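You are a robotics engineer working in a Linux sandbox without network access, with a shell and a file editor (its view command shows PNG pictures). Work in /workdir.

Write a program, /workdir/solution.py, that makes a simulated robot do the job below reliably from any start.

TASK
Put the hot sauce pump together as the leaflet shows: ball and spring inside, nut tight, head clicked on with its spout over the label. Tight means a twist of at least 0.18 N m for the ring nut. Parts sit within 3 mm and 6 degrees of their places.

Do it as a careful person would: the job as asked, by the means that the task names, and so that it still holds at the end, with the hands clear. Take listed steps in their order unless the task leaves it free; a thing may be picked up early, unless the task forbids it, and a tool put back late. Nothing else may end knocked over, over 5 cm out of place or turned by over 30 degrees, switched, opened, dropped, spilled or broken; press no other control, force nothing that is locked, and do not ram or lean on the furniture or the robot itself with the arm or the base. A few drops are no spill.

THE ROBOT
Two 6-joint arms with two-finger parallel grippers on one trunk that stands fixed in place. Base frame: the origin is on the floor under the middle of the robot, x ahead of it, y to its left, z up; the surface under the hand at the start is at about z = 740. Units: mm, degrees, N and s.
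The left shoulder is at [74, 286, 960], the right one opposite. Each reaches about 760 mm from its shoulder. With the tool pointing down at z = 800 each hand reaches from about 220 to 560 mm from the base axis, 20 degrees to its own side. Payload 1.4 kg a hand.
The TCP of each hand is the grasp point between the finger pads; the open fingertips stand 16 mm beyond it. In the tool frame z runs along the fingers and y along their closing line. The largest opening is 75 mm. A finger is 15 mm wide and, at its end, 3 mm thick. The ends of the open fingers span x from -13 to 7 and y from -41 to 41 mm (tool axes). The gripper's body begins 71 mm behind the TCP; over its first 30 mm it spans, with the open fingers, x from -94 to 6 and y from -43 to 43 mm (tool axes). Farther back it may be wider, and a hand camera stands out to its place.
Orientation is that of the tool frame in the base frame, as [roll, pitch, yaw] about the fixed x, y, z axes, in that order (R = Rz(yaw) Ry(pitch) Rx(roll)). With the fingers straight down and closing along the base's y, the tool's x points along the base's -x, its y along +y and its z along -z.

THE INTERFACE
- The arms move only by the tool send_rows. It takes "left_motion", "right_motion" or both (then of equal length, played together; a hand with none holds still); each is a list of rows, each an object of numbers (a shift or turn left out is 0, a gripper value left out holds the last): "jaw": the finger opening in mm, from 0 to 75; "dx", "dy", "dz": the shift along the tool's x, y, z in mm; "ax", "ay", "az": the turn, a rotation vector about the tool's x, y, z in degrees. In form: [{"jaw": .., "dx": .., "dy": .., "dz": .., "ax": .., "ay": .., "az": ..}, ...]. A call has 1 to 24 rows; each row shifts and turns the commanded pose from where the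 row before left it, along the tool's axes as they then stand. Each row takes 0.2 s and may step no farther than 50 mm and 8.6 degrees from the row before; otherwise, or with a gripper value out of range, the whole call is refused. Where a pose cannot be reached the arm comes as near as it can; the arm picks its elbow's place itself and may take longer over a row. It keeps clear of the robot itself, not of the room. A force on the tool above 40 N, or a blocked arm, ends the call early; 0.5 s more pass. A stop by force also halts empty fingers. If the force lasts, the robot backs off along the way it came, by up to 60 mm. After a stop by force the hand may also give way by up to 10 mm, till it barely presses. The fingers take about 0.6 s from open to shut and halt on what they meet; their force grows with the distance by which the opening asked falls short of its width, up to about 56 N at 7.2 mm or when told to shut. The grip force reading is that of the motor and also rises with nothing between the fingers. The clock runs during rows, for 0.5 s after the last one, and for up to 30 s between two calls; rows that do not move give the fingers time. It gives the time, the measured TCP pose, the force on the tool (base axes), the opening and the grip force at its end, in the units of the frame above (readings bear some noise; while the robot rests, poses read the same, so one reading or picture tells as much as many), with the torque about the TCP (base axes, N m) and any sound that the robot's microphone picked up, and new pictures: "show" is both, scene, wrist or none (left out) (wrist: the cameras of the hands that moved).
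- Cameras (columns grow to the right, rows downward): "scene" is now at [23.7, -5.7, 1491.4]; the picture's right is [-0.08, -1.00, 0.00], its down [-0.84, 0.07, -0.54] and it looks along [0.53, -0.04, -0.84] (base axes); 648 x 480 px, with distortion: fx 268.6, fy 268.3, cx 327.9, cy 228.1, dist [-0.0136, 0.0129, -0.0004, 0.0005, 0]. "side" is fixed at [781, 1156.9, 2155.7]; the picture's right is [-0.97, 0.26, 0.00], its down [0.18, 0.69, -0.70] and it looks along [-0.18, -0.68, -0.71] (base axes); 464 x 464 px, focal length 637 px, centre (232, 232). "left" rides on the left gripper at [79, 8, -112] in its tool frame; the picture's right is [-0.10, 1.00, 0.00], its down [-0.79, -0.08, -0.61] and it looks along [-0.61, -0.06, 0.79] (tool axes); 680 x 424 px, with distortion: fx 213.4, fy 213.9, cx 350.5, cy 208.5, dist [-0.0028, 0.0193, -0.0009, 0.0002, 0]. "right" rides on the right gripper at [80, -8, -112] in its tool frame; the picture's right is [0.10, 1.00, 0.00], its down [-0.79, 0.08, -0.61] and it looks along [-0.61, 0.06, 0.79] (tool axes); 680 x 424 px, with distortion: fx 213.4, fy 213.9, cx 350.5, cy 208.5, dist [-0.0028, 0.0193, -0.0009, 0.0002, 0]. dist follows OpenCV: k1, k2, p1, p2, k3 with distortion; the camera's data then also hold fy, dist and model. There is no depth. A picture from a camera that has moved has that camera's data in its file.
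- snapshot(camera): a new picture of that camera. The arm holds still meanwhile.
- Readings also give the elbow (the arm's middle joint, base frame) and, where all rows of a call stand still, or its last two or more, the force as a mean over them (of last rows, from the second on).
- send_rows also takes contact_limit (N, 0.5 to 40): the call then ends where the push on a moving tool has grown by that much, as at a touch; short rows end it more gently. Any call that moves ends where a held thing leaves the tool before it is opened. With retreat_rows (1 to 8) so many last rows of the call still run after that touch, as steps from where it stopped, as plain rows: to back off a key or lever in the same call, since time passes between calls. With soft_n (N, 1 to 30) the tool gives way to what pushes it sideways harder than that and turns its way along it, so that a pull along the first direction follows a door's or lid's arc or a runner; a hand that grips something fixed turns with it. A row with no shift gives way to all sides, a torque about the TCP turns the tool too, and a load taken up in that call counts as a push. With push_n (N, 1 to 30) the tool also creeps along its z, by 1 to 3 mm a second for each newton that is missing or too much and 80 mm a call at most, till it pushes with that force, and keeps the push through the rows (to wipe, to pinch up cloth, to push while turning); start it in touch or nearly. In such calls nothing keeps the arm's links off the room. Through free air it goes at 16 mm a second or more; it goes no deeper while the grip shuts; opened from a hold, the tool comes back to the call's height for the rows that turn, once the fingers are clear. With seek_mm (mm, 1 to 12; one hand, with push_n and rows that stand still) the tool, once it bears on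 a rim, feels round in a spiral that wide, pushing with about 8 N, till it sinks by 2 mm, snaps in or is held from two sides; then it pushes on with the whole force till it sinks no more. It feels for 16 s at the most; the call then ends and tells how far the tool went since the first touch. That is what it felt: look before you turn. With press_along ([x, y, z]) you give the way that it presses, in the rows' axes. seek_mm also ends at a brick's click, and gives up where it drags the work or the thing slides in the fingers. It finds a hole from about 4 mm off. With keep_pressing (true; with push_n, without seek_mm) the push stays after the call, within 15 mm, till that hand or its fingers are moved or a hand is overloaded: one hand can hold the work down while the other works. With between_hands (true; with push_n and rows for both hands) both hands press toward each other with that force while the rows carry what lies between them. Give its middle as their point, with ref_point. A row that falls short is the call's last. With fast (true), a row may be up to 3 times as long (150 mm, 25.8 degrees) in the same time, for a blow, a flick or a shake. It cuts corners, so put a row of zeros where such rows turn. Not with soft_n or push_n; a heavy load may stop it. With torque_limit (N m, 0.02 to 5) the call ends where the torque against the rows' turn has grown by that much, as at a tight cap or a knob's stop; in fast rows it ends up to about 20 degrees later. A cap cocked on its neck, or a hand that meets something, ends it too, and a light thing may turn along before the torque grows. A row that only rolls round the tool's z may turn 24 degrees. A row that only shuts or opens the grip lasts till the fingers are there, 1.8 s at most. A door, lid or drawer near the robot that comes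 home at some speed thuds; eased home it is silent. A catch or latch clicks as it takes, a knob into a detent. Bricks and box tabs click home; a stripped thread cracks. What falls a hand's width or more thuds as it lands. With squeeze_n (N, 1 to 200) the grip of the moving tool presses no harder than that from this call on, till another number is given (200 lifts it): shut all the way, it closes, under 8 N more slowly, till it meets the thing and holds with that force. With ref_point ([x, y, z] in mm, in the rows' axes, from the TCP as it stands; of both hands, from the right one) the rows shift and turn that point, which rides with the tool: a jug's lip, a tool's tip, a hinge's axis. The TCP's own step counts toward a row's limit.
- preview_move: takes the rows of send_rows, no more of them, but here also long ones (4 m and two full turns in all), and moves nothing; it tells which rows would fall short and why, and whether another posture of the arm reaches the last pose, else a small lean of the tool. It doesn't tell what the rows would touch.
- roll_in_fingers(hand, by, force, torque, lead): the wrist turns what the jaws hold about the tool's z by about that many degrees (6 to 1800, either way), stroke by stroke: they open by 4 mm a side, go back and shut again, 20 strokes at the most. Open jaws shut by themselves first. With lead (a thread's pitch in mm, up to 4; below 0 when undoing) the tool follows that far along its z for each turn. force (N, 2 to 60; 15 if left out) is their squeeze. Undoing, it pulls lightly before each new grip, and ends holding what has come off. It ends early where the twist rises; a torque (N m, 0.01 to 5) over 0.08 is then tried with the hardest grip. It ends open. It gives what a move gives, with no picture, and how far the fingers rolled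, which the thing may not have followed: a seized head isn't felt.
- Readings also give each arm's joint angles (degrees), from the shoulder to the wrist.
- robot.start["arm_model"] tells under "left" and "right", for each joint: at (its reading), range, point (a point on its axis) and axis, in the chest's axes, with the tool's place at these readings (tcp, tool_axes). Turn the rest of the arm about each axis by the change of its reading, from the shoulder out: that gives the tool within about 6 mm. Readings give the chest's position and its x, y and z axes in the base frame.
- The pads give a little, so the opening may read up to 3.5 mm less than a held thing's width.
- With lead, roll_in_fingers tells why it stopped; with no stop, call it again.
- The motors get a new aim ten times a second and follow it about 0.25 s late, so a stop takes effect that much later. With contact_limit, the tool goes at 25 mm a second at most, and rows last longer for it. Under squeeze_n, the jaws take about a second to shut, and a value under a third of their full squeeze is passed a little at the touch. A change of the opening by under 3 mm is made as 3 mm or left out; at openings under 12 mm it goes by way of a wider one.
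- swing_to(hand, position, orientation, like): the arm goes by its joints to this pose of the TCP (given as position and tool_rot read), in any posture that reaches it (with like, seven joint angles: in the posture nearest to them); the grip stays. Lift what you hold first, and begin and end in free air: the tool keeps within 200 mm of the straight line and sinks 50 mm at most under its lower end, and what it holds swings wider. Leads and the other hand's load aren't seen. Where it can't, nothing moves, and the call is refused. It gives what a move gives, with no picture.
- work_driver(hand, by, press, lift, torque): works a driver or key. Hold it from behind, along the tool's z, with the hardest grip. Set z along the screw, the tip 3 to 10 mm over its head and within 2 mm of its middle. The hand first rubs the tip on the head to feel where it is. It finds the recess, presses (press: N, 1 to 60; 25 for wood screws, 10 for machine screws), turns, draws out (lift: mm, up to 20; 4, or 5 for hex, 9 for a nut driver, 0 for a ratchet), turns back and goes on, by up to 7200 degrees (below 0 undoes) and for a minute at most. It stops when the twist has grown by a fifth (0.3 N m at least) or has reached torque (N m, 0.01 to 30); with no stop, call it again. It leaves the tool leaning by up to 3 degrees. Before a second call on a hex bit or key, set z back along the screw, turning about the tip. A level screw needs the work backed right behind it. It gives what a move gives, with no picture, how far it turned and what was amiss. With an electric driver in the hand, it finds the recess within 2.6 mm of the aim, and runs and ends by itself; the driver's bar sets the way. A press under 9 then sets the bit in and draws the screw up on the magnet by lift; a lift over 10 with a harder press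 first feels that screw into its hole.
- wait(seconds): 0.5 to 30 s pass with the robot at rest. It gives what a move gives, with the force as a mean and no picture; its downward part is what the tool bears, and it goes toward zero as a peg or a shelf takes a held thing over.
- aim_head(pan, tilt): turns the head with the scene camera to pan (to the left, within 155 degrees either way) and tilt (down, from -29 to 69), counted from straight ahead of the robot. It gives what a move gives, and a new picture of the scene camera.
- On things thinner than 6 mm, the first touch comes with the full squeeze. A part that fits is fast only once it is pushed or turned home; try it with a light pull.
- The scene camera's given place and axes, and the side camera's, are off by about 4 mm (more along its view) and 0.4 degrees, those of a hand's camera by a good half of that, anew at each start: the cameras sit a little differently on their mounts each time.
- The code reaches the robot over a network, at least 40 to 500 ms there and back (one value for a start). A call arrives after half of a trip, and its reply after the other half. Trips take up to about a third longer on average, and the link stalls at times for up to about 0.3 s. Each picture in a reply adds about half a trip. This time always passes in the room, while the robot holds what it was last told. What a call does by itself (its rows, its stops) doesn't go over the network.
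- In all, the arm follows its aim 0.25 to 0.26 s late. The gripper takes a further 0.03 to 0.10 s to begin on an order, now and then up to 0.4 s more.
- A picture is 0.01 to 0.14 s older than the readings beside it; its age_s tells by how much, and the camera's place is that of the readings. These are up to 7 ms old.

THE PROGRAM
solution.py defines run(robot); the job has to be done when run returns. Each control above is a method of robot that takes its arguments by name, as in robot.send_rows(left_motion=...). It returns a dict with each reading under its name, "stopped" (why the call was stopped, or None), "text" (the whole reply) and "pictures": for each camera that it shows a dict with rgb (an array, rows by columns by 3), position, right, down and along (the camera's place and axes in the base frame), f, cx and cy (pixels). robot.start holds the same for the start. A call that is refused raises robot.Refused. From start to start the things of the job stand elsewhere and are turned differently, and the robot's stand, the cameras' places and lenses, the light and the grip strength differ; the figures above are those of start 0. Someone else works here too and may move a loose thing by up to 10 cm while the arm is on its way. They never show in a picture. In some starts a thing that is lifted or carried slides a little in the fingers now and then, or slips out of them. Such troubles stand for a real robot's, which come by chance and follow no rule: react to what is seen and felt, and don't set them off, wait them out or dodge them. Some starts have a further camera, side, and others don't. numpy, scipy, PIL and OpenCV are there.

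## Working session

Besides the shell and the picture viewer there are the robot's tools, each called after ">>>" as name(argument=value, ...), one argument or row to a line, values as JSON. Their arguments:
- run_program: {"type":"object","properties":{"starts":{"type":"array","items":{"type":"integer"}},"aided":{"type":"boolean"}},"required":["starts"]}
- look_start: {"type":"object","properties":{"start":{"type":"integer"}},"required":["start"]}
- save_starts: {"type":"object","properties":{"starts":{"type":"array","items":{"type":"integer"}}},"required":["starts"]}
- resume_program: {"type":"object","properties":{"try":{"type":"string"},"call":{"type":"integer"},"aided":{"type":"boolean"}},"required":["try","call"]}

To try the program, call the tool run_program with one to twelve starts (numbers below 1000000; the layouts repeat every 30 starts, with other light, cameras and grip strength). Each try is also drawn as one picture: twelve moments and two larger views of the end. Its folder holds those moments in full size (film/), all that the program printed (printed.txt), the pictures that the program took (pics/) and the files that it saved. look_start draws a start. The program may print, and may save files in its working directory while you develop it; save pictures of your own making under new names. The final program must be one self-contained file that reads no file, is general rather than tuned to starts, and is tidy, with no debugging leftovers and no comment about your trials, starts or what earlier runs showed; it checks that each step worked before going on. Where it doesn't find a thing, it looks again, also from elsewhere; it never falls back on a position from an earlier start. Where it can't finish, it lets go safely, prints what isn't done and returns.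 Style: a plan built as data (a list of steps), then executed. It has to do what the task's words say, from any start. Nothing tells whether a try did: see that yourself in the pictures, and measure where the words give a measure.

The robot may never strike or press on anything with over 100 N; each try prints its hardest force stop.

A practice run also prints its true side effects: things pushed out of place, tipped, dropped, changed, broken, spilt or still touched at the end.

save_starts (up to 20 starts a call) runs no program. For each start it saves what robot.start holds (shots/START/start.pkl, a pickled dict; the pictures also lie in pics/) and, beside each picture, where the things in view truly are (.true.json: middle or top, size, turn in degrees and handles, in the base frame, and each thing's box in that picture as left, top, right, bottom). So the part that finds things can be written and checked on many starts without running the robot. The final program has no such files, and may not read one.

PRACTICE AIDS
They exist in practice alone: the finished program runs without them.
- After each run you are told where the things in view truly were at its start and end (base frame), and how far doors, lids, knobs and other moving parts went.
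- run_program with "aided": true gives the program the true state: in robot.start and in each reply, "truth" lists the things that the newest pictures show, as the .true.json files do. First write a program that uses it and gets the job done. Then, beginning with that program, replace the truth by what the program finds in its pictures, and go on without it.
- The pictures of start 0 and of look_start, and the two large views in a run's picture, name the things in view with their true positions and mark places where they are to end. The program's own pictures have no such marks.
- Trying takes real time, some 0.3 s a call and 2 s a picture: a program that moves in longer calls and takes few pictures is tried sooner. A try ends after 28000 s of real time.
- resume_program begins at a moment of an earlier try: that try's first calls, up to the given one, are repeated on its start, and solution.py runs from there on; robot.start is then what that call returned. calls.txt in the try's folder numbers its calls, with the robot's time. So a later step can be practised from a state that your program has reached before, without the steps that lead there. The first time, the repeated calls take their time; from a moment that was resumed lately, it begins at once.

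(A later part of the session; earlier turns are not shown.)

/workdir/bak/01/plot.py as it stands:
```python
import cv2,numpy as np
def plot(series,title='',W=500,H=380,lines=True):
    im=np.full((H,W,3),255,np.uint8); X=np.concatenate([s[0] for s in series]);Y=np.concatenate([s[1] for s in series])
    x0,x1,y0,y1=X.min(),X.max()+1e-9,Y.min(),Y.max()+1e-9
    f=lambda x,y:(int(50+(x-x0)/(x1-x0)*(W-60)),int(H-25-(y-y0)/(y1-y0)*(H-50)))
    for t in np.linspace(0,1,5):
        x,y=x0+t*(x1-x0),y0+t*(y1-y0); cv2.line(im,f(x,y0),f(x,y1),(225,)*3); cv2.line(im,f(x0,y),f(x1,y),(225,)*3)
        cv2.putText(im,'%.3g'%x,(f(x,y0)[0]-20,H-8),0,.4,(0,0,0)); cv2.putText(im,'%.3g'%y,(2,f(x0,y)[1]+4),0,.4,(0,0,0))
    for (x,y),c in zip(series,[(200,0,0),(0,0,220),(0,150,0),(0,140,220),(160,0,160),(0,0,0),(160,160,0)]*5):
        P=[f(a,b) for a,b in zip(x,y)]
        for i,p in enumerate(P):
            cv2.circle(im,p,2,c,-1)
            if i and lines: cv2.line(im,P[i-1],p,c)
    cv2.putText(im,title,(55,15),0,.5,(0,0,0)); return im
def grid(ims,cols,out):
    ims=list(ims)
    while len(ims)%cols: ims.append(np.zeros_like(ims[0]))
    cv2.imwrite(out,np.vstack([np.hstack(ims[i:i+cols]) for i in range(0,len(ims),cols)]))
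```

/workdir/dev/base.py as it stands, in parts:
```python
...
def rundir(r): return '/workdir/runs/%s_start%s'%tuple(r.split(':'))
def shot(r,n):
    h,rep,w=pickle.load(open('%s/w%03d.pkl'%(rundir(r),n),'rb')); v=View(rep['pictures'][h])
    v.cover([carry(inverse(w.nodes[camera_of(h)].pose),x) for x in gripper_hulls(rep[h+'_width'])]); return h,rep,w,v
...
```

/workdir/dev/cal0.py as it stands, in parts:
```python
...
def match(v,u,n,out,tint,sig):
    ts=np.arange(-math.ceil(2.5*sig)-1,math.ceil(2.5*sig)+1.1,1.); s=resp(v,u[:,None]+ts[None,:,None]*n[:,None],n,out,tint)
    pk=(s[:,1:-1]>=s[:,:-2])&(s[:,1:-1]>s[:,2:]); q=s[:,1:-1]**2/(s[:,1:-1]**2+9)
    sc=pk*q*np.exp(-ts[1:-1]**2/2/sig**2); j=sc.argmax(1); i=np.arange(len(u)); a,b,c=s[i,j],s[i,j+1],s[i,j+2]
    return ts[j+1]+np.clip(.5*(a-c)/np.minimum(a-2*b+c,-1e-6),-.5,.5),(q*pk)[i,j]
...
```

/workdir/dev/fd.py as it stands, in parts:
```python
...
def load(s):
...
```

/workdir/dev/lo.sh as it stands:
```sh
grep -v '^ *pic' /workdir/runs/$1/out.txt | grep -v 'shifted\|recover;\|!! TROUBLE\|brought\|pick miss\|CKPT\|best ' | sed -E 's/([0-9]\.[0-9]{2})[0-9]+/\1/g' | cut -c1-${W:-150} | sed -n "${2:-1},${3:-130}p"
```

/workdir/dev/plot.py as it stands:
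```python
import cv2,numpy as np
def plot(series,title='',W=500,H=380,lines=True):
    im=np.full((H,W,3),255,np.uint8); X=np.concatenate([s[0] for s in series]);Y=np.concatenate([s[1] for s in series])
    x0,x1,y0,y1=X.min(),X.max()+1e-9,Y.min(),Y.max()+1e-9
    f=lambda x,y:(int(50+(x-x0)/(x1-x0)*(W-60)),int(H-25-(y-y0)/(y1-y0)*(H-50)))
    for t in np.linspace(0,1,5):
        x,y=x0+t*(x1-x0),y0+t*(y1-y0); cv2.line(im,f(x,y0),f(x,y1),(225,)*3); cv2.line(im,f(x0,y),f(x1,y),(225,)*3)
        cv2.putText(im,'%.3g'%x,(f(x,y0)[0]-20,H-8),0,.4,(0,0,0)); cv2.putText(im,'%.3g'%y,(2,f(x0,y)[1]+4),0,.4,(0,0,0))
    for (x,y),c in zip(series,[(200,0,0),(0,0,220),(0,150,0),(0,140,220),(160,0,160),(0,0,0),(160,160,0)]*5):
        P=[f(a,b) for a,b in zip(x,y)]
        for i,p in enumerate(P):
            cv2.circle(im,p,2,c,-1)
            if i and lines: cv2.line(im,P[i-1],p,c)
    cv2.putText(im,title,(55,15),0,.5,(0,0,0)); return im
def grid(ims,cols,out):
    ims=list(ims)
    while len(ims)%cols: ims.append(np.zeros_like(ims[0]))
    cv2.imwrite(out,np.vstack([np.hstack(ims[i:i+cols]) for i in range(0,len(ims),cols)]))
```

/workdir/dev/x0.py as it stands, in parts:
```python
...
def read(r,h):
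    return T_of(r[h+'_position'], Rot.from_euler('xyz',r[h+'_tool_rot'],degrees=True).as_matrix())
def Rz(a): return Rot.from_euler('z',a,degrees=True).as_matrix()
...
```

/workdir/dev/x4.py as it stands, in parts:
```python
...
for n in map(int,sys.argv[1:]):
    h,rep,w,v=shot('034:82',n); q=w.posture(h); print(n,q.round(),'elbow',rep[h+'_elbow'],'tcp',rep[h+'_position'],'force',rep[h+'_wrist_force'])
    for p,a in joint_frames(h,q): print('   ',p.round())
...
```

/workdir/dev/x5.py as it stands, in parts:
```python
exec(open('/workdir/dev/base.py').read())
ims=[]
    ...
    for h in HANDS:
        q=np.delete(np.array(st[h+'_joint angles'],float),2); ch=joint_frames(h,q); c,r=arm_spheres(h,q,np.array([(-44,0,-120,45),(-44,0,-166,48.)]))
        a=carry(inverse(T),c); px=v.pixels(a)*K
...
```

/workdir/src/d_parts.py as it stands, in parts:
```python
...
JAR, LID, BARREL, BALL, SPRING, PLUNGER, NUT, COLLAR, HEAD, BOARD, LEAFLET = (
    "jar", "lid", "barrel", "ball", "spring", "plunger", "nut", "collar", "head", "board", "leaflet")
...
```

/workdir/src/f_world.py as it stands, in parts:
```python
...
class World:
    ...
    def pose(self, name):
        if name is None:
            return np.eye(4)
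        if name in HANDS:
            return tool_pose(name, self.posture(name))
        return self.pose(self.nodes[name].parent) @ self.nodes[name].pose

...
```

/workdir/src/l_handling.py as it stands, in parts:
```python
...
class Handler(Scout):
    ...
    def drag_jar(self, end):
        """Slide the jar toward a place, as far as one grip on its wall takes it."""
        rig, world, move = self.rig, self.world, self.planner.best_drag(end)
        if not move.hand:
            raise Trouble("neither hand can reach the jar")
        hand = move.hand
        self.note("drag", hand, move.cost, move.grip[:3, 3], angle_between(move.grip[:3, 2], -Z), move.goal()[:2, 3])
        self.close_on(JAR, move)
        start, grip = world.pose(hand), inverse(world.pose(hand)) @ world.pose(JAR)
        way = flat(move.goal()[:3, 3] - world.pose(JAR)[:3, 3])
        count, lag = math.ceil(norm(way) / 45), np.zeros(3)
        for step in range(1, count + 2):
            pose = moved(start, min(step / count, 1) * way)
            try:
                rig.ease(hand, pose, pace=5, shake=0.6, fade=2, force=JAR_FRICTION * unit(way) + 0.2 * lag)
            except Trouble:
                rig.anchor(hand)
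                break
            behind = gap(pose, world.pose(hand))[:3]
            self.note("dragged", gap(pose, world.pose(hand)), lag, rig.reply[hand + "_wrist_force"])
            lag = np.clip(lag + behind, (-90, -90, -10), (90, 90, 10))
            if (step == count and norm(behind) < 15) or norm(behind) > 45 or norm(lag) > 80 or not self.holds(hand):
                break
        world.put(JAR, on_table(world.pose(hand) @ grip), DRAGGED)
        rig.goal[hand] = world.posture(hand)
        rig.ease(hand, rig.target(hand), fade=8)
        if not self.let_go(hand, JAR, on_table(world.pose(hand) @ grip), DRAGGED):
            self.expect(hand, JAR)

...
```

View /workdir/v/b.png

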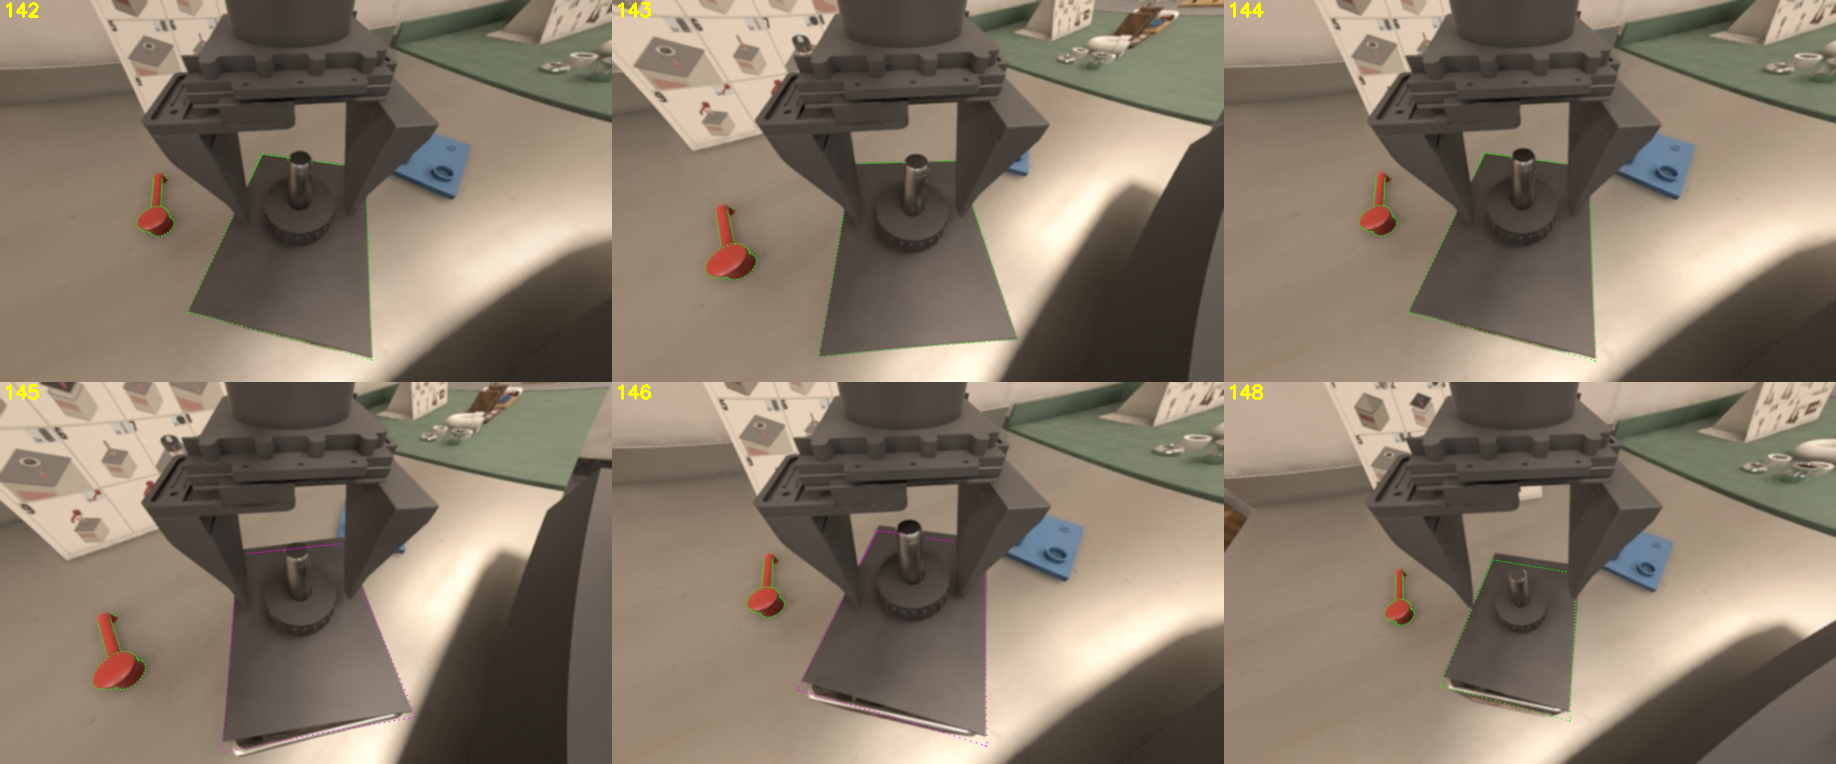

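View /workdir/v/a.png

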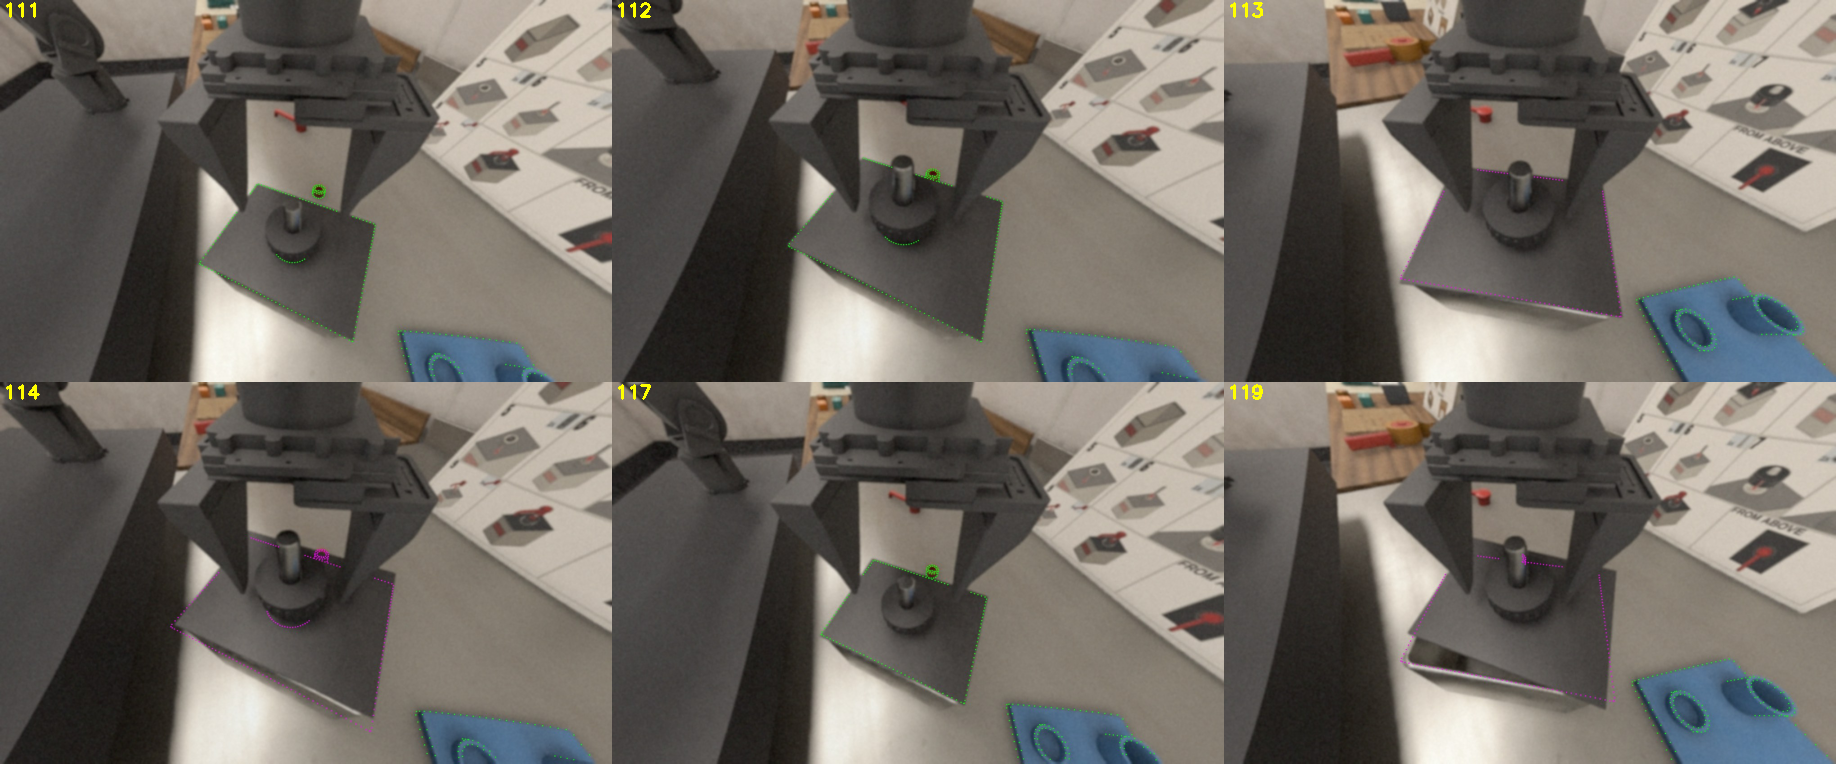

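```bash
cd /workdir && cat dev/base.py | head -30; cat > dev/rl.py <<'E'
# rl.py run:start : hand readings round each roll
__name__='x'; exec(open('/workdir/dev/base.py').read())
import re
for a in sys.argv[1:]:
    d=rundir(a); t=open(d+'/out.txt').read(); t=t[t.index('===== tighten'):]; t=t[:t.index('TRUTH') if 'TRUTH' in t else None].split('TROUBLE')[0]
    print(a)
    for l in t.splitlines():
        m=re.match(r'\s+pic (\d+)',l)
        if m:
            hand,r,w=pickle.load(open(d+'/w%03d.pkl'%int(m[1]),'rb'))
            print('   ',m[1],hand[0],r[hand+'_position'],r[hand+'_tool_rot'],np.delete(r[hand+'_joint angles'],2),r[hand+'_wrist_force'],'rel',(w.pose(hand)[:3,3]-w.pose(LID)[:3,3]).round(1),w.pose(hand)[:2,2].round(3),l.split()[3:5])
        elif 'rolled' in l: print(l)
E
python dev/rl.py 040:106 040:117 040:118 040:109
```

```text
import sys,glob,pickle,time,os
sys.path.insert(0,'/workdir/dev')
_ns=globals()
for _f in sorted(glob.glob('/workdir/src/*.py'))+['/workdir/dev/hook.py']: exec(compile(open(_f).read(),_f,'exec'),_ns)
from plot import grid,plot
def rundir(r): return '/workdir/runs/%s_start%s'%tuple(r.split(':'))
def shot(r,n):
    h,rep,w=pickle.load(open('%s/w%03d.pkl'%(rundir(r),n),'rb')); v=View(rep['pictures'][h])
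    v.cover([carry(inverse(w.nodes[camera_of(h)].pose),x) for x in gripper_hulls(rep[h+'_width'])]); return h,rep,w,v
def draw(v,fit,size=250,g=.7,text=None,dots=True):
    if fit.edges is None: return np.zeros((size,size,3),np.uint8)
    u=fit.edges.pixels; c=(u.min(0)+u.max(0))/2; h=(u.max(0)-u.min(0)).max()/2+8; k=size/2/h
    M=np.array([[-k,0,size/2+k*c[0]],[0,-k,size/2+k*c[1]]]); im=cv2.warpAffine((255*(v.colour[:,:,::-1]/255.)**g).astype(np.uint8),M,(size,size),flags=cv2.INTER_CUBIC)
    for p in u@M[:,:2].T+M[:,2] if dots else []: cv2.circle(im,tuple((p*8).astype(int)),7,(0,255,0),-1,cv2.LINE_AA,3)
    cv2.putText(im,text or '%.2f'%fit.score,(3,14),0,.5,(0,255,255)); return im
def survey_of(s):
    f=sorted(glob.glob('/workdir/runs/*_start%d/survey.pkl'%s))[0]; log,fr,tr=pickle.load(open(f,'rb')); return log,tr
040:106
    134 l [312.1, 44.0, 935.0] [-179.6, -1.0, 162.0] [42.2 29.5 77.7 73.5 89.2 24.2] [-0.5, 0.2, 0.3] rel [-0.2  0.2 89.5] [-0.  0.] ['lid', '0.94']
    135 l [312.5, 45.3, 890.1] [-179.6, -0.9, 162.0] [42.  30.8 86.  63.8 89.3 24. ] [0.0, -0.8, -1.4] rel [ 1.   0.6 44.1] [-0.  0.] ['lid', '0.92']
    136 l [312.8, 45.5, 892.2] [-179.3, -0.6, 162.1] [42.  30.3 86.2 63.7 89.2 24.1] [-0.3, 0.1, -0.7] rel [ 0.8 -0.1 45.9] [ 0. -0.] ['lid', '0.94']
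  [271 984s] rolled 200.0 23.335328940422944 
    137 l [317.4, 42.1, 897.7] [-179.0, 0.7, 142.0] [43.9 31.3 83.3 64.6 89.1  6. ] [-1.3, 0.4, 0.2] rel [ 6.2 -3.6 50.9] [ 0.01 -0.01] ['lid', '0.98']
    138 l [311.4, 45.6, 890.3] [-179.3, -0.7, 162.1] [42.  30.3 86.7 63.4 89.1 24.1] [0.1, -1.0, -0.3] rel [-0.6  0.6 43.9] [-0.  0.] ['lid', '0.72']
  [277 1018s] rolled 200.0 21.668662273756276 
    139 l [316.4, 45.1, 889.0] [-178.9, -1.0, 147.3] [43.  32.4 83.8 64.6 88.8 10.3] [-1.9, 0.6, -0.9] rel [ 4.6 -0.1 42.2] [-0.01  0.  ] ['lid', '0.97']
    140 l [312.8, 45.6, 889.4] [-179.4, -0.8, 162.0] [41.9 30.7 86.3 63.5 89.1 23.9] [0.2, -0.8, 0.4] rel [ 0.5  0.1 42.8] [-0.  0.] ['lid', '0.85']
  [283 1061s] rolled 200.0 20.001995607089608 
    141 l [319.2, 42.2, 895.9] [-179.3, 0.8, 143.2] [43.8 31.5 83.3 64.3 89.4  7. ] [-0.9, 1.1, -1.0] rel [ 6.9 -4.1 49.1] [ 0.02 -0.01] ['lid', '0.98']
    142 l [312.5, 46.2, 887.2] [-179.4, -0.7, 162.0] [41.9 30.6 87.1 62.8 89.2 23.9] [-0.7, 0.7, -0.3] rel [-0.4  1.1 39.9] [-0.    0.01] ['lid', '0.77']
  [289 1093s] rolled 200.0 18.33532894042294 
    143 l [317.1, 44.8, 885.6] [-177.7, -0.5, 147.0] [42.5 32.2 84.9 63.1 87.6  9.5] [0.2, -0.1, -0.4] rel [ 5.  -1.  38.7] [-0.02 -0.02] ['lid', '0.97']
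    144 l [312.3, 45.6, 885.6] [-179.2, -0.6, 162.0] [42.  30.6 87.3 62.3 89.1 24. ] [-0.4, 0.1, 0.2] rel [-0.4 -0.5 39. ] [ 0. -0.] ['lid', '0.79']
  [295 1135s] rolled 200.0 16.668662273756272 
    145 l [318.3, 41.6, 893.3] [-179.6, 0.7, 141.4] [44.2 31.8 83.5 64.  89.7  5.6] [-1.7, 0.5, 0.0] rel [ 6.  -4.5 46.4] [ 0.02 -0.  ] ['lid', '0.00']
    146 l [312.4, 45.7, 884.2] [-179.2, -0.7, 162.1] [41.9 30.7 87.4 62.1 89.  23.9] [-0.1, -0.7, -0.9] rel [ 0.1 -0.3 37.8] [-0. -0.] ['lid', '0.00']
    147 l [312.7, 46.0, 925.5] [-179.4, -1.2, 162.1] [41.8 29.6 79.8 71.4 89.  23.9] [0.7, -0.4, -0.5] rel [ 0.3  0.5 78.3] [-0.01  0.01] ['lid', '0.00']
    148 l [300.8, 50.4, 939.3] [-179.4, -0.8, 162.0] [42.6 26.2 81.6 72.6 89.1 24.6] [1.1, -1.3, 0.6] rel [-11.7   4.3  92.5] [-0.  0.] ['lid', '0.41']
    149 l [312.6, 45.7, 886.3] [-179.3, -0.4, 162.1] [41.9 30.4 87.4 62.2 89.2 24. ] [0.1, 0.5, -0.4] rel [ 0.8 -0.  39. ] [ 0.01 -0.  ] ['lid', '0.36']
  [305 1193s] rolled 200.0 15.001995607089606 
    150 l [316.7, 45.7, 884.8] [-179.0, 0.4, 141.6] [43.6 31.4 86.  62.  89.   5.3] [-0.8, 1.3, -0.7] rel [ 5.6 -0.3 36.9] [ 0.01 -0.01] ['lid', '0.32']
    151 l [311.8, 45.6, 884.6] [-179.2, -0.7, 161.9] [42.  30.6 87.6 62.1 89.  23.9] [-1.1, 1.0, 0.3] rel [-0.3  0.  36.2] [-0.  0.] ['lid', '0.27']
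    152 l [311.6, 46.0, 926.6] [-179.3, -1.0, 161.9] [42.  29.2 80.1 71.3 89.  23.9] [-0.5, -0.5, -0.1] rel [-0.1 -0.  78.3] [-0.01  0.  ] ['lid', '0.24']
    153 l [299.6, 49.4, 938.0] [-179.4, -1.1, 161.9] [42.8 26.4 81.6 72.7 89.  24.7] [1.2, -1.4, -0.6] rel [-12.2   3.6  90.2] [-0.01  0.01] ['lid', '0.22']
    154 l [315.2, 55.2, 996.9] [-179.2, -0.3, 161.7] [40.7 28.3 65.3 86.4 89.1 22.4] [0.1, 0.4, 0.7] rel [  3.4   9.5 148.8] [ 0. -0.] ['lid', '0.17']
040:117
    111 r [320.1, -50.5, 936.4] [-179.6, 3.2, -110.6] [ 46.2  26.1  81.9  69.   89.2 -23.2] [0.1, -1.1, 0.6] rel [-0.4 -0.1 88.9] [-0.01 -0.  ] ['lid', '0.66']
    112 r [320.5, -49.3, 892.0] [-179.3, 3.1, -110.6] [ 46.4  27.9  89.4  59.6  89.5 -22.9] [1.0, -0.8, -0.8] rel [ 0.3  1.1 45.2] [-0. -0.] ['lid', '0.60']
  [221 714s] rolled 200.0 23.34125754779446 
    113 r [320.9, -45.0, 894.5] [-178.8, 4.4, -125.7] [45.6 27.8 88.8 58.8 90.5 -8.6] [-1.1, -1.0, 0.2] rel [ 1.1  5.3 47.3] [0.03 0.  ] ['lid', '0.00']
    114 r [319.8, -49.2, 888.7] [-179.4, 2.8, -110.3] [ 46.5  28.2  89.7  59.2  89.5 -23.1] [-0.3, -0.5, -0.2] rel [-0.   1.1 42.1] [-0.   -0.01] ['lid', '0.36']
    115 r [320.9, -48.5, 890.8] [-179.3, 3.2, -110.3] [ 46.4  28.   89.6  59.3  89.3 -23.2] [0.9, 0.9, -0.2] rel [ 0.3  1.2 43.7] [-0. -0.] ['lid', '0.33']
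    116 r [320.1, -50.0, 931.6] [-179.5, 2.6, -110.5] [ 46.4  26.7  82.2  68.5  89.5 -23.2] [-0.4, -0.8, -0.2] rel [ 0.1  0.2 84.9] [-0.01 -0.01] ['lid', '0.34']
    117 r [315.3, -60.0, 943.5] [-179.3, 2.8, -110.2] [ 45.9  23.8  83.6  69.8  89.5 -23.9] [-0.7, -0.6, -0.6] rel [-4.9 -9.7 97.4] [-0.   -0.01] ['lid', '0.58']
    118 r [322.4, -48.6, 893.4] [-179.1, 3.7, -110.3] [ 46.3  27.6  89.5  59.2  89.4 -23.3] [-0.9, -0.7, -0.6] rel [ 1.7  1.2 46. ] [0. 0.] ['lid', '0.33']
  [232 762s] rolled 200.0 21.67459088112779 
    119 r [326.1, -48.1, 897.6] [-179.3, 4.2, -125.6] [44.6 28.2 87.5 60.  90.  -9.8] [0.4, 0.6, 0.0] rel [ 5.5  1.8 50.3] [0.02 0.  ] ['lid', '0.33']
    120 r [320.5, -49.7, 889.4] [-179.2, 3.1, -110.4] [ 46.3  27.9  90.   58.9  89.5 -23.2] [-0.4, 0.4, -1.0] rel [ 0.6 -0.2 42.4] [-0. -0.] ['lid', '0.31']
    121 r [320.5, -50.4, 930.8] [-179.5, 2.7, -110.4] [ 46.3  26.8  82.2  68.4  89.4 -23.4] [1.2, 0.8, -0.1] rel [ 0.4 -0.1 83.9] [-0.01 -0.01] ['lid', '0.26']
    122 r [315.9, -60.3, 943.5] [-179.2, 3.1, -110.1] [ 45.8  23.6  83.9  69.4  89.5 -24. ] [-0.1, -0.5, -0.1] rel [ -4.5 -10.2  96.7] [-0. -0.] ['lid', '0.26']
    123 r [310.3, -46.9, 999.2] [-179.3, 3.2, -110.4] [ 47.7  25.7  68.1  82.9  89.5 -21.9] [-1.2, -0.4, -2.0] rel [ -9.    3.7 152.8] [ 0. -0.] ['lid', '0.27']
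040:118
    119 r [301.9, -67.4, 934.0] [177.1, -2.3, -111.4] [ 45.9  26.7  82.5  74.1  88.2 -22.7] [0.4, 0.1, 0.0] rel [-0.5 -0.1 88.7] [-0.01 -0.  ] ['lid', '0.70']
    120 r [302.6, -66.2, 890.4] [177.2, -2.1, -111.4] [ 45.9  28.5  89.8  64.7  88.2 -22.6] [1.8, 1.2, 1.2] rel [ 0.6  1.2 45.3] [-0. -0.] ['lid', '0.50']
  [234 762s] rolled 200.0 23.336780284551043 
    121 r [300.4, -64.3, 891.2] [178.1, -2.9, -126.5] [44.9 29.2 88.7 65.2 88.6 -8.6] [-1.3, 0.0, -0.5] rel [-1.8  3.2 45.4] [ 0.   -0.01] ['lid', '0.75']
    122 r [303.5, -66.9, 888.2] [177.3, -2.1, -111.3] [ 45.8  28.5  90.3  64.2  88.3 -22.8] [0.4, 1.5, -0.4] rel [ 1.2 -0.  43.1] [-0. -0.] ['lid', '0.49']
    123 r [301.2, -67.6, 888.4] [177.2, -2.3, -111.2] [ 46.   28.3  90.6  64.3  88.3 -22.8] [0.5, 0.5, -0.7] rel [-0.5 -0.3 43.1] [-0. -0.] ['lid', '0.51']
  [241 796s] rolled 200.0 21.670113617884375 
    124 r [301.6, -65.3, 889.1] [178.6, -3.0, -127.6] [44.7 29.4 89.  64.8 89.  -7.7] [-0.1, -0.7, -1.0] rel [-0.   1.8 42.8] [ 0.01 -0.01] ['lid', '0.78']
    125 r [302.6, -66.6, 888.7] [177.4, -1.9, -111.3] [ 46.   28.3  90.5  64.   88.3 -22.7] [0.4, -0.9, -0.3] rel [ 0.7  1.  43.2] [0. 0.] ['lid', '0.53']
  [247 829s] rolled 200.0 20.003446951217708 
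    126 r [302.3, -63.1, 893.2] [178.2, -1.5, -128.6] [44.5 28.2 89.4 64.1 88.4 -6.9] [-0.6, -0.5, 0.0] rel [ 0.7  3.9 47.6] [0.01 0.01] ['lid', '0.80']
    127 r [300.9, -67.9, 886.3] [177.3, -2.1, -111.3] [ 46.   28.2  91.3  63.5  88.3 -22.7] [0.0, 0.0, -0.5] rel [-0.6 -0.7 40.6] [-0. -0.] ['lid', '0.55']
  [253 859s] rolled 200.0 18.33678028455104 
    128 r [301.3, -65.1, 885.9] [178.4, -2.8, -127.6] [44.7 29.3 89.8 63.9 88.8 -7.7] [0.4, -1.3, -0.5] rel [-0.5  1.8 39.9] [ 0.   -0.01] ['lid', '0.81']
    129 r [300.6, -67.1, 884.9] [177.3, -2.0, -111.2] [ 46.1  28.3  91.4  63.2  88.3 -22.6] [0.9, -0.5, 0.0] rel [-0.5  0.3 39.5] [-0. -0.] ['lid', '0.54']
  [259 888s] rolled 200.0 16.670113617884372 
    130 r [301.0, -65.7, 885.3] [178.3, -2.6, -125.9] [44.8 29.1 90.1 63.6 88.8 -9.3] [-0.5, -0.3, -0.2] rel [-0.1  1.4 39.8] [ 0.01 -0.01] ['lid', '0.81']
    131 r [303.1, -66.9, 883.8] [177.5, -1.6, -111.4] [ 45.8  28.3  91.5  62.6  88.3 -22.7] [0.6, -0.2, 0.9] rel [ 2.1  0.3 38.6] [0. 0.] ['lid', '0.54']
  [265 915s] rolled 75.0 16.045113617884372 
    132 r [300.6, -65.6, 882.9] [-177.7, -1.2, 127.3] [ 36.1  19.2 104.8  58.4  88.8  88.8] [-0.8, -0.8, 0.3] rel [ 0.5 -0.5 37.6] [ 0.01 -0.  ] ['lid', '0.97']
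    133 r [298.2, -65.6, 881.1] [177.4, -2.0, -111.3] [ 46.6  28.3  92.3  62.2  88.3 -22.1] [0.5, 1.4, -1.3] rel [-1.2  0.1 35.5] [-0. -0.] ['lid', '0.53']
    134 r [299.5, -66.5, 880.4] [177.4, -1.9, -111.0] [ 46.3  28.3  92.4  62.1  88.3 -22.7] [-0.4, -0.8, -0.5] rel [-0.9  0.1 35.3] [-0. -0.] ['lid', '0.56']
    135 r [301.9, -65.6, 883.6] [177.5, -1.4, -111.3] [ 46.1  28.   92.   62.2  88.2 -22.6] [-1.8, 0.4, 0.1] rel [ 0.6  1.6 38.5] [0.   0.01] ['lid', '0.59']
  [275 963s] rolled 0.0 16.045113617884372 
    136 r [303.0, -64.9, 883.4] [178.0, -1.0, -115.8] [ 45.6  28.   91.9  61.7  88.4 -18.6] [-0.6, -0.1, -0.5] rel [ 1.6  2.9 38.7] [0.01 0.01] ['lid', '0.61']
    137 r [302.5, -68.0, 883.0] [177.4, -1.5, -111.9] [ 45.7  28.1  92.1  62.3  88.2 -22.4] [0.2, 0.0, -0.1] rel [ 1.  -0.3 37.7] [ 0. -0.] ['lid', '0.56']
    138 r [302.0, -67.6, 923.2] [177.1, -2.0, -111.8] [ 45.7  26.6  85.   71.3  88.1 -22.5] [1.0, 0.1, -0.2] rel [ 0.7 -0.1 78.3] [-0.01 -0.01] ['lid', '0.64']
040:109
    118 r [306.2, -32.2, 938.6] [179.9, 1.7, -108.8] [ 49.6  28.6  77.8  72.1  89.3 -21.6] [-0.4, 0.0, 0.3] rel [ 1.   0.7 91.5] [0. 0.] ['lid', '0.72']
    119 r [305.4, -32.6, 891.2] [179.7, 1.4, -109.0] [ 49.6  30.2  86.4  62.3  89.2 -21.4] [-1.2, -0.8, -0.6] rel [-0.5 -0.3 43.8] [-0.01 -0.  ] ['lid', '0.54']
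    120 r [306.1, -32.5, 892.7] [179.8, 1.4, -108.9] [ 49.6  30.1  86.1  62.5  89.2 -21.5] [-0.9, -1.1, -0.1] rel [ 0.2  0.4 45.4] [-0. -0.] ['lid', '0.57']
  [244 770s] rolled 200.0 23.338041174870643 
    121 r [307.1, -35.0, 891.2] [178.2, 0.5, 175.8] [41.6 27.1 91.2 60.1 89.1 45.8] [-1.0, 0.6, -0.7] rel [-0.3 -2.6 42.8] [0. 0.] ['lid', '0.91']
    122 r [306.3, -32.0, 890.8] [179.8, 1.4, -109.1] [ 49.6  30.4  86.1  62.3  89.3 -21.3] [2.4, 2.2, 0.2] rel [ 0.4  0.3 43.3] [-0. -0.] ['lid', '0.56']
  [251 808s] rolled 200.0 21.671374508203975 
    123 r [308.1, -26.4, 893.9] [-179.9, 2.3, -125.4] [48.4 31.1 84.2 62.4 89.9 -6.1] [0.2, 0.2, 0.1] rel [ 2.3  6.  46. ] [0.02 0.  ] ['lid', '0.81']
    124 r [305.6, -32.4, 889.6] [179.8, 1.6, -108.9] [ 49.6  30.1  86.9  61.6  89.3 -21.4] [0.0, 0.0, -0.3] rel [-0.1 -0.2 41.6] [-0. -0.] ['lid', '0.57']
  [257 838s] rolled 200.0 20.004707841537307 
    125 r [306.4, -29.2, 889.2] [-179.9, 2.1, -126.1] [48.3 30.7 85.8 61.3 89.8 -5.6] [1.1, 0.6, 0.2] rel [ 0.4  3.5 41.7] [0.01 0.  ] ['lid', '0.84']
    126 r [305.6, -32.6, 887.9] [179.8, 1.6, -108.9] [ 49.6  30.2  87.1  61.4  89.2 -21.5] [-0.1, -0.1, -1.0] rel [-0.6 -0.2 39.9] [-0. -0.] ['lid', '0.57']
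  [263 867s] rolled 200.0 18.33804117487064 
    127 r [307.0, -29.0, 889.0] [-179.7, 2.2, -124.3] [48.5 30.8 85.9 61.2 90.  -7.1] [0.1, 0.1, 0.0] rel [ 0.6  3.4 40.7] [ 0.02 -0.  ] ['lid', '0.84']
    128 r [306.5, -32.3, 886.8] [179.9, 1.8, -108.9] [ 49.6  30.2  87.3  60.9  89.2 -21.5] [0.5, 0.9, -0.8] rel [ 0.3  0.7 39. ] [0. 0.] ['lid', '0.58']
  [269 897s] rolled 200.0 16.67137450820397 
    129 r [306.1, -28.4, 886.8] [-179.5, 2.4, -124.6] [48.7 30.6 86.5 60.4 90.2 -6.7] [-0.2, 1.1, 0.2] rel [ 0.4  4.  39.1] [ 0.02 -0.  ] ['lid', '0.87']
    130 r [305.9, -32.2, 884.0] [179.7, 1.7, -108.8] [ 49.6  30.4  87.6  60.6  89.1 -21.6] [0.3, 0.5, -0.7] rel [-0.2  0.3 36.4] [-0. -0.] ['lid', '0.56']
  [275 937s] rolled 73.0 16.063041174870637 
    131 r [309.4, -35.0, 884.2] [178.2, -1.1, 139.4] [39.3 22.9 99.3 56.2 88.6 79.9] [1.5, -0.2, -0.4] rel [ 1.6 -1.8 34.6] [-0.01  0.01] ['lid', '0.97']
    132 r [305.3, -31.4, 883.5] [179.9, 1.7, -108.8] [ 49.8  30.4  87.8  60.3  89.3 -21.4] [-0.4, 0.0, 0.1] rel [-0.8  0.4 35.6] [-0. -0.] ['lid', '0.58']
    133 r [306.5, -31.4, 885.2] [-179.9, 2.0, -108.4] [ 49.7  30.1  87.6  60.4  89.3 -21.8] [1.1, 0.3, -0.1] rel [ 0.7  1.1 38.2] [0. 0.] ['lid', '0.57']
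  [284 979s] rolled 4.0 16.029707841537302 
    134 r [306.9, -33.0, 885.7] [179.9, 2.2, -116.5] [ 48.7  30.1  87.6  60.2  89.3 -14.8] [1.1, 0.4, -0.6] rel [ 0.4 -0.7 37.6] [0.   0.01] ['lid', '0.80']
    135 r [307.0, -32.4, 886.9] [-179.8, 2.0, -108.4] [ 49.6  29.9  87.7  60.5  89.4 -22. ] [-0.6, -0.9, -0.4] rel [ 0.9 -0.1 38.9] [0. 0.] ['lid', '0.58']
    136 r [306.0, -32.2, 925.8] [179.7, 1.3, -108.5] [ 49.7  29.2  79.9  69.8  89.3 -21.9] [1.2, 1.6, 1.6] rel [ 0.4  1.  78. ] [-0.01 -0.01] ['lid', '0.75']
```

```bash
cd /workdir && sed -n 1,134p src/c_kinematics.py | grep -n -i -E "JOINT_LOW|JOINT_HIGH|def |OFFSET|TCP" ; sed -n 1,30p src/c_kinematics.py; grep -h "TRUTH.*nut" runs/040_start1{18,09,10,11}/out.txt runs/031*/out.txt | grep -v "^ *|" | grep -o -E "(nut|jar) \[[^]]*\] z\[[^]]*\] yaw[-0-9.]*" | paste -sd' ' | fold -w 200 | head -20; grep CKPT runs/040_start106/out.txt runs/040_start117/out.txt
```

```text
6:JOINT_LOW = np.array([-148.0, -88.0, 2.0, -88.0, 2.0, -118.0])
7:JOINT_HIGH = np.array([173.0, 118.0, 175.0, 88.0, 178.0, 118.0])
11:TCP_OFFSET = np.array([44.0, 0.0, 0.0])
20:def about(axis, degrees):
31:def frames(positions, axes):
37:def joint_sign(hand, index):
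41:def joint_frames(hand, joints):
52:def tool_pose(hand, joints):
54:    return frames(place + axes @ TCP_OFFSET, axes)
57:def posture_for(hand, poses):
60:    wrist = poses[..., :3, 3] - axes @ (TCP_OFFSET + LINK[5]) - SHOULDER[hand]
78:def room_in_joints(joints):
80:    room = np.minimum(joints - JOINT_LOW, JOINT_HIGH - joints).min(-1)
84:def pointing(heading, tilt):
89:def finger_outline(opening):
100:def gripper_hulls(opening):
110:def hand_spheres(opening):
124:def arm_spheres(hand, joints, spheres):
128:    on_tool = place[..., None, :] + (spheres[:, :3] + TCP_OFFSET) @ np.swapaxes(axes, -1, -2)
# --------------------------------------------------------------------------- the arms' build

HANDS = ("left", "right")
MIRROR = {"left": -1, "right": 1}
SHOULDER = {"left": np.array([60.0, 300.0, 959.6]), "right": np.array([60.0, -300.0, 959.6])}
JOINT_LOW = np.array([-148.0, -88.0, 2.0, -88.0, 2.0, -118.0])
JOINT_HIGH = np.array([173.0, 118.0, 175.0, 88.0, 178.0, 118.0])
JOINT_ZERO = np.array([0.0, 0.0, 0.0, 0.0, 90.0, 0.0])
JOINT_AXIS = (2, 1, 1, 1, 0, 2)
LINK = np.array([(0, 0, 0), (20.5, 0, 0), (0, 0, 264), (-60, 0, 244.9), (0, 0, 74), (0, 0, 166)], float)
TCP_OFFSET = np.array([44.0, 0.0, 0.0])
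FINGER_TIP = 16.0
FINGER_BACK = 6.0
# A finger's sections in the tool frame: z, its thickness, and x of its slanted edge.
FINGER = np.array([(16, 3.0, -2.0), (13, 3.6, -5.2), (6, 4.9, -11.9), (-4, 6.5, -19.6), (-15, 9.2, -26.4),
                   (-30, 15.8, -36.4), (-45, 22.0, -47.5), (-71, 32.0, -94.0)])
FINGER_CORNERS = np.array([(FINGER_BACK, 0, FINGER_TIP), (FINGER[0, 2], 0, FINGER_TIP)])


def about(axis, degrees):
    """Rotation matrices about x, y or z (0, 1, 2), for any array of angles."""
    a = np.radians(degrees)
    i, j = (axis + 1) % 3, (axis + 2) % 3
    m = np.zeros(np.shape(a) + (3, 3))
    m[..., axis, axis] = 1
    m[..., i, i] = m[..., j, j] = np.cos(a)
    m[..., j, i], m[..., i, j] = np.sin(a), -np.sin(a)
    return m


nut [300, -59] z[870, 891] yaw100.0 jar [300, -60] z[740, 853] yaw-95.0 jar [300, -60] z[740, 853] yaw-97.0 nut [299, -60] z[861, 882] yaw86.0 nut [309, -37] z[870, 891] yaw5.0 jar [309, -38] z[740, 8
53] yaw-94.0 jar [309, -38] z[740, 853] yaw-94.0 nut [310, -38] z[861, 882] yaw-5.0 nut [338, 99] z[870, 891] yaw-66.0 jar [338, 99] z[740, 853] yaw44.0 jar [338, 99] z[740, 853] yaw44.0 nut [338, 99]
 z[861, 882] yaw-74.0 nut [325, 54] z[870, 891] yaw-86.0 jar [325, 55] z[740, 853] yaw-12.0 jar [325, 56] z[740, 853] yaw-16.0 nut [325, 56] z[861, 882] yaw-101.0 nut [294, 43] z[870, 891] yaw41.0 jar
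 [295, 44] z[740, 853] yaw-4.0 jar [295, 41] z[740, 853] yaw-5.0 nut [295, 41] z[861, 882] yaw28.0 nut [309, -37] z[870, 891] yaw12.0 jar [309, -37] z[740, 853] yaw-94.0 jar [309, -37] z[740, 853] yaw
-94.0 nut [309, -37] z[861, 882] yaw2.0 nut [308, 63] z[870, 891] yaw-78.0 jar [309, 64] z[740, 853] yaw-1.0 jar [309, 64] z[740, 853] yaw-1.0 nut [309, 64] z[861, 882] yaw-89.0 nut [300, -68] z[870, 
891] yaw-1.0 jar [301, -69] z[740, 853] yaw7.0 jar [301, -69] z[740, 853] yaw7.0 nut [301, -69] z[861, 882] yaw-11.0 nut [303, 36] z[870, 891] yaw42.0 jar [303, 36] z[740, 853] yaw-112.0 jar [303, 36]
 z[740, 853] yaw-112.0 nut [303, 36] z[861, 882] yaw31.0 nut [331, 49] z[870, 891] yaw-34.0 jar [331, 49] z[740, 853] yaw72.0 jar [331, 49] z[740, 853] yaw72.0 nut [331, 49] z[861, 882] yaw-44.0
runs/040_start106/out.txt:CKPT 0 call 36
runs/040_start106/out.txt:CKPT 1 call 97
runs/040_start106/out.txt:CKPT 2 call 121
runs/040_start106/out.txt:CKPT 3 call 149
runs/040_start106/out.txt:CKPT 4 call 171
runs/040_start106/out.txt:CKPT 5 call 196
runs/040_start106/out.txt:CKPT 6 call 221
runs/040_start106/out.txt:CKPT 7 call 260
runs/040_start106/out.txt:CKPT 8 call 662
runs/040_start106/out.txt:CKPT 9 call 701
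runs/040_start106/out.txt:CKPT 10 call 794
runs/040_start106/out.txt:CKPT 11 call 799
runs/040_start106/out.txt:CKPT 12 call 801
runs/040_start117/out.txt:CKPT 0 call 34
runs/040_start117/out.txt:CKPT 1 call 78
runs/040_start117/out.txt:CKPT 2 call 99
runs/040_start117/out.txt:CKPT 3 call 125
runs/040_start117/out.txt:CKPT 4 call 145
runs/040_start117/out.txt:CKPT 5 call 168
runs/040_start117/out.txt:CKPT 6 call 192
runs/040_start117/out.txt:CKPT 7 call 213
runs/040_start117/out.txt:CKPT 8 call 503
runs/040_start117/out.txt:CKPT 9 call 587
runs/040_start117/out.txt:CKPT 10 call 987
```

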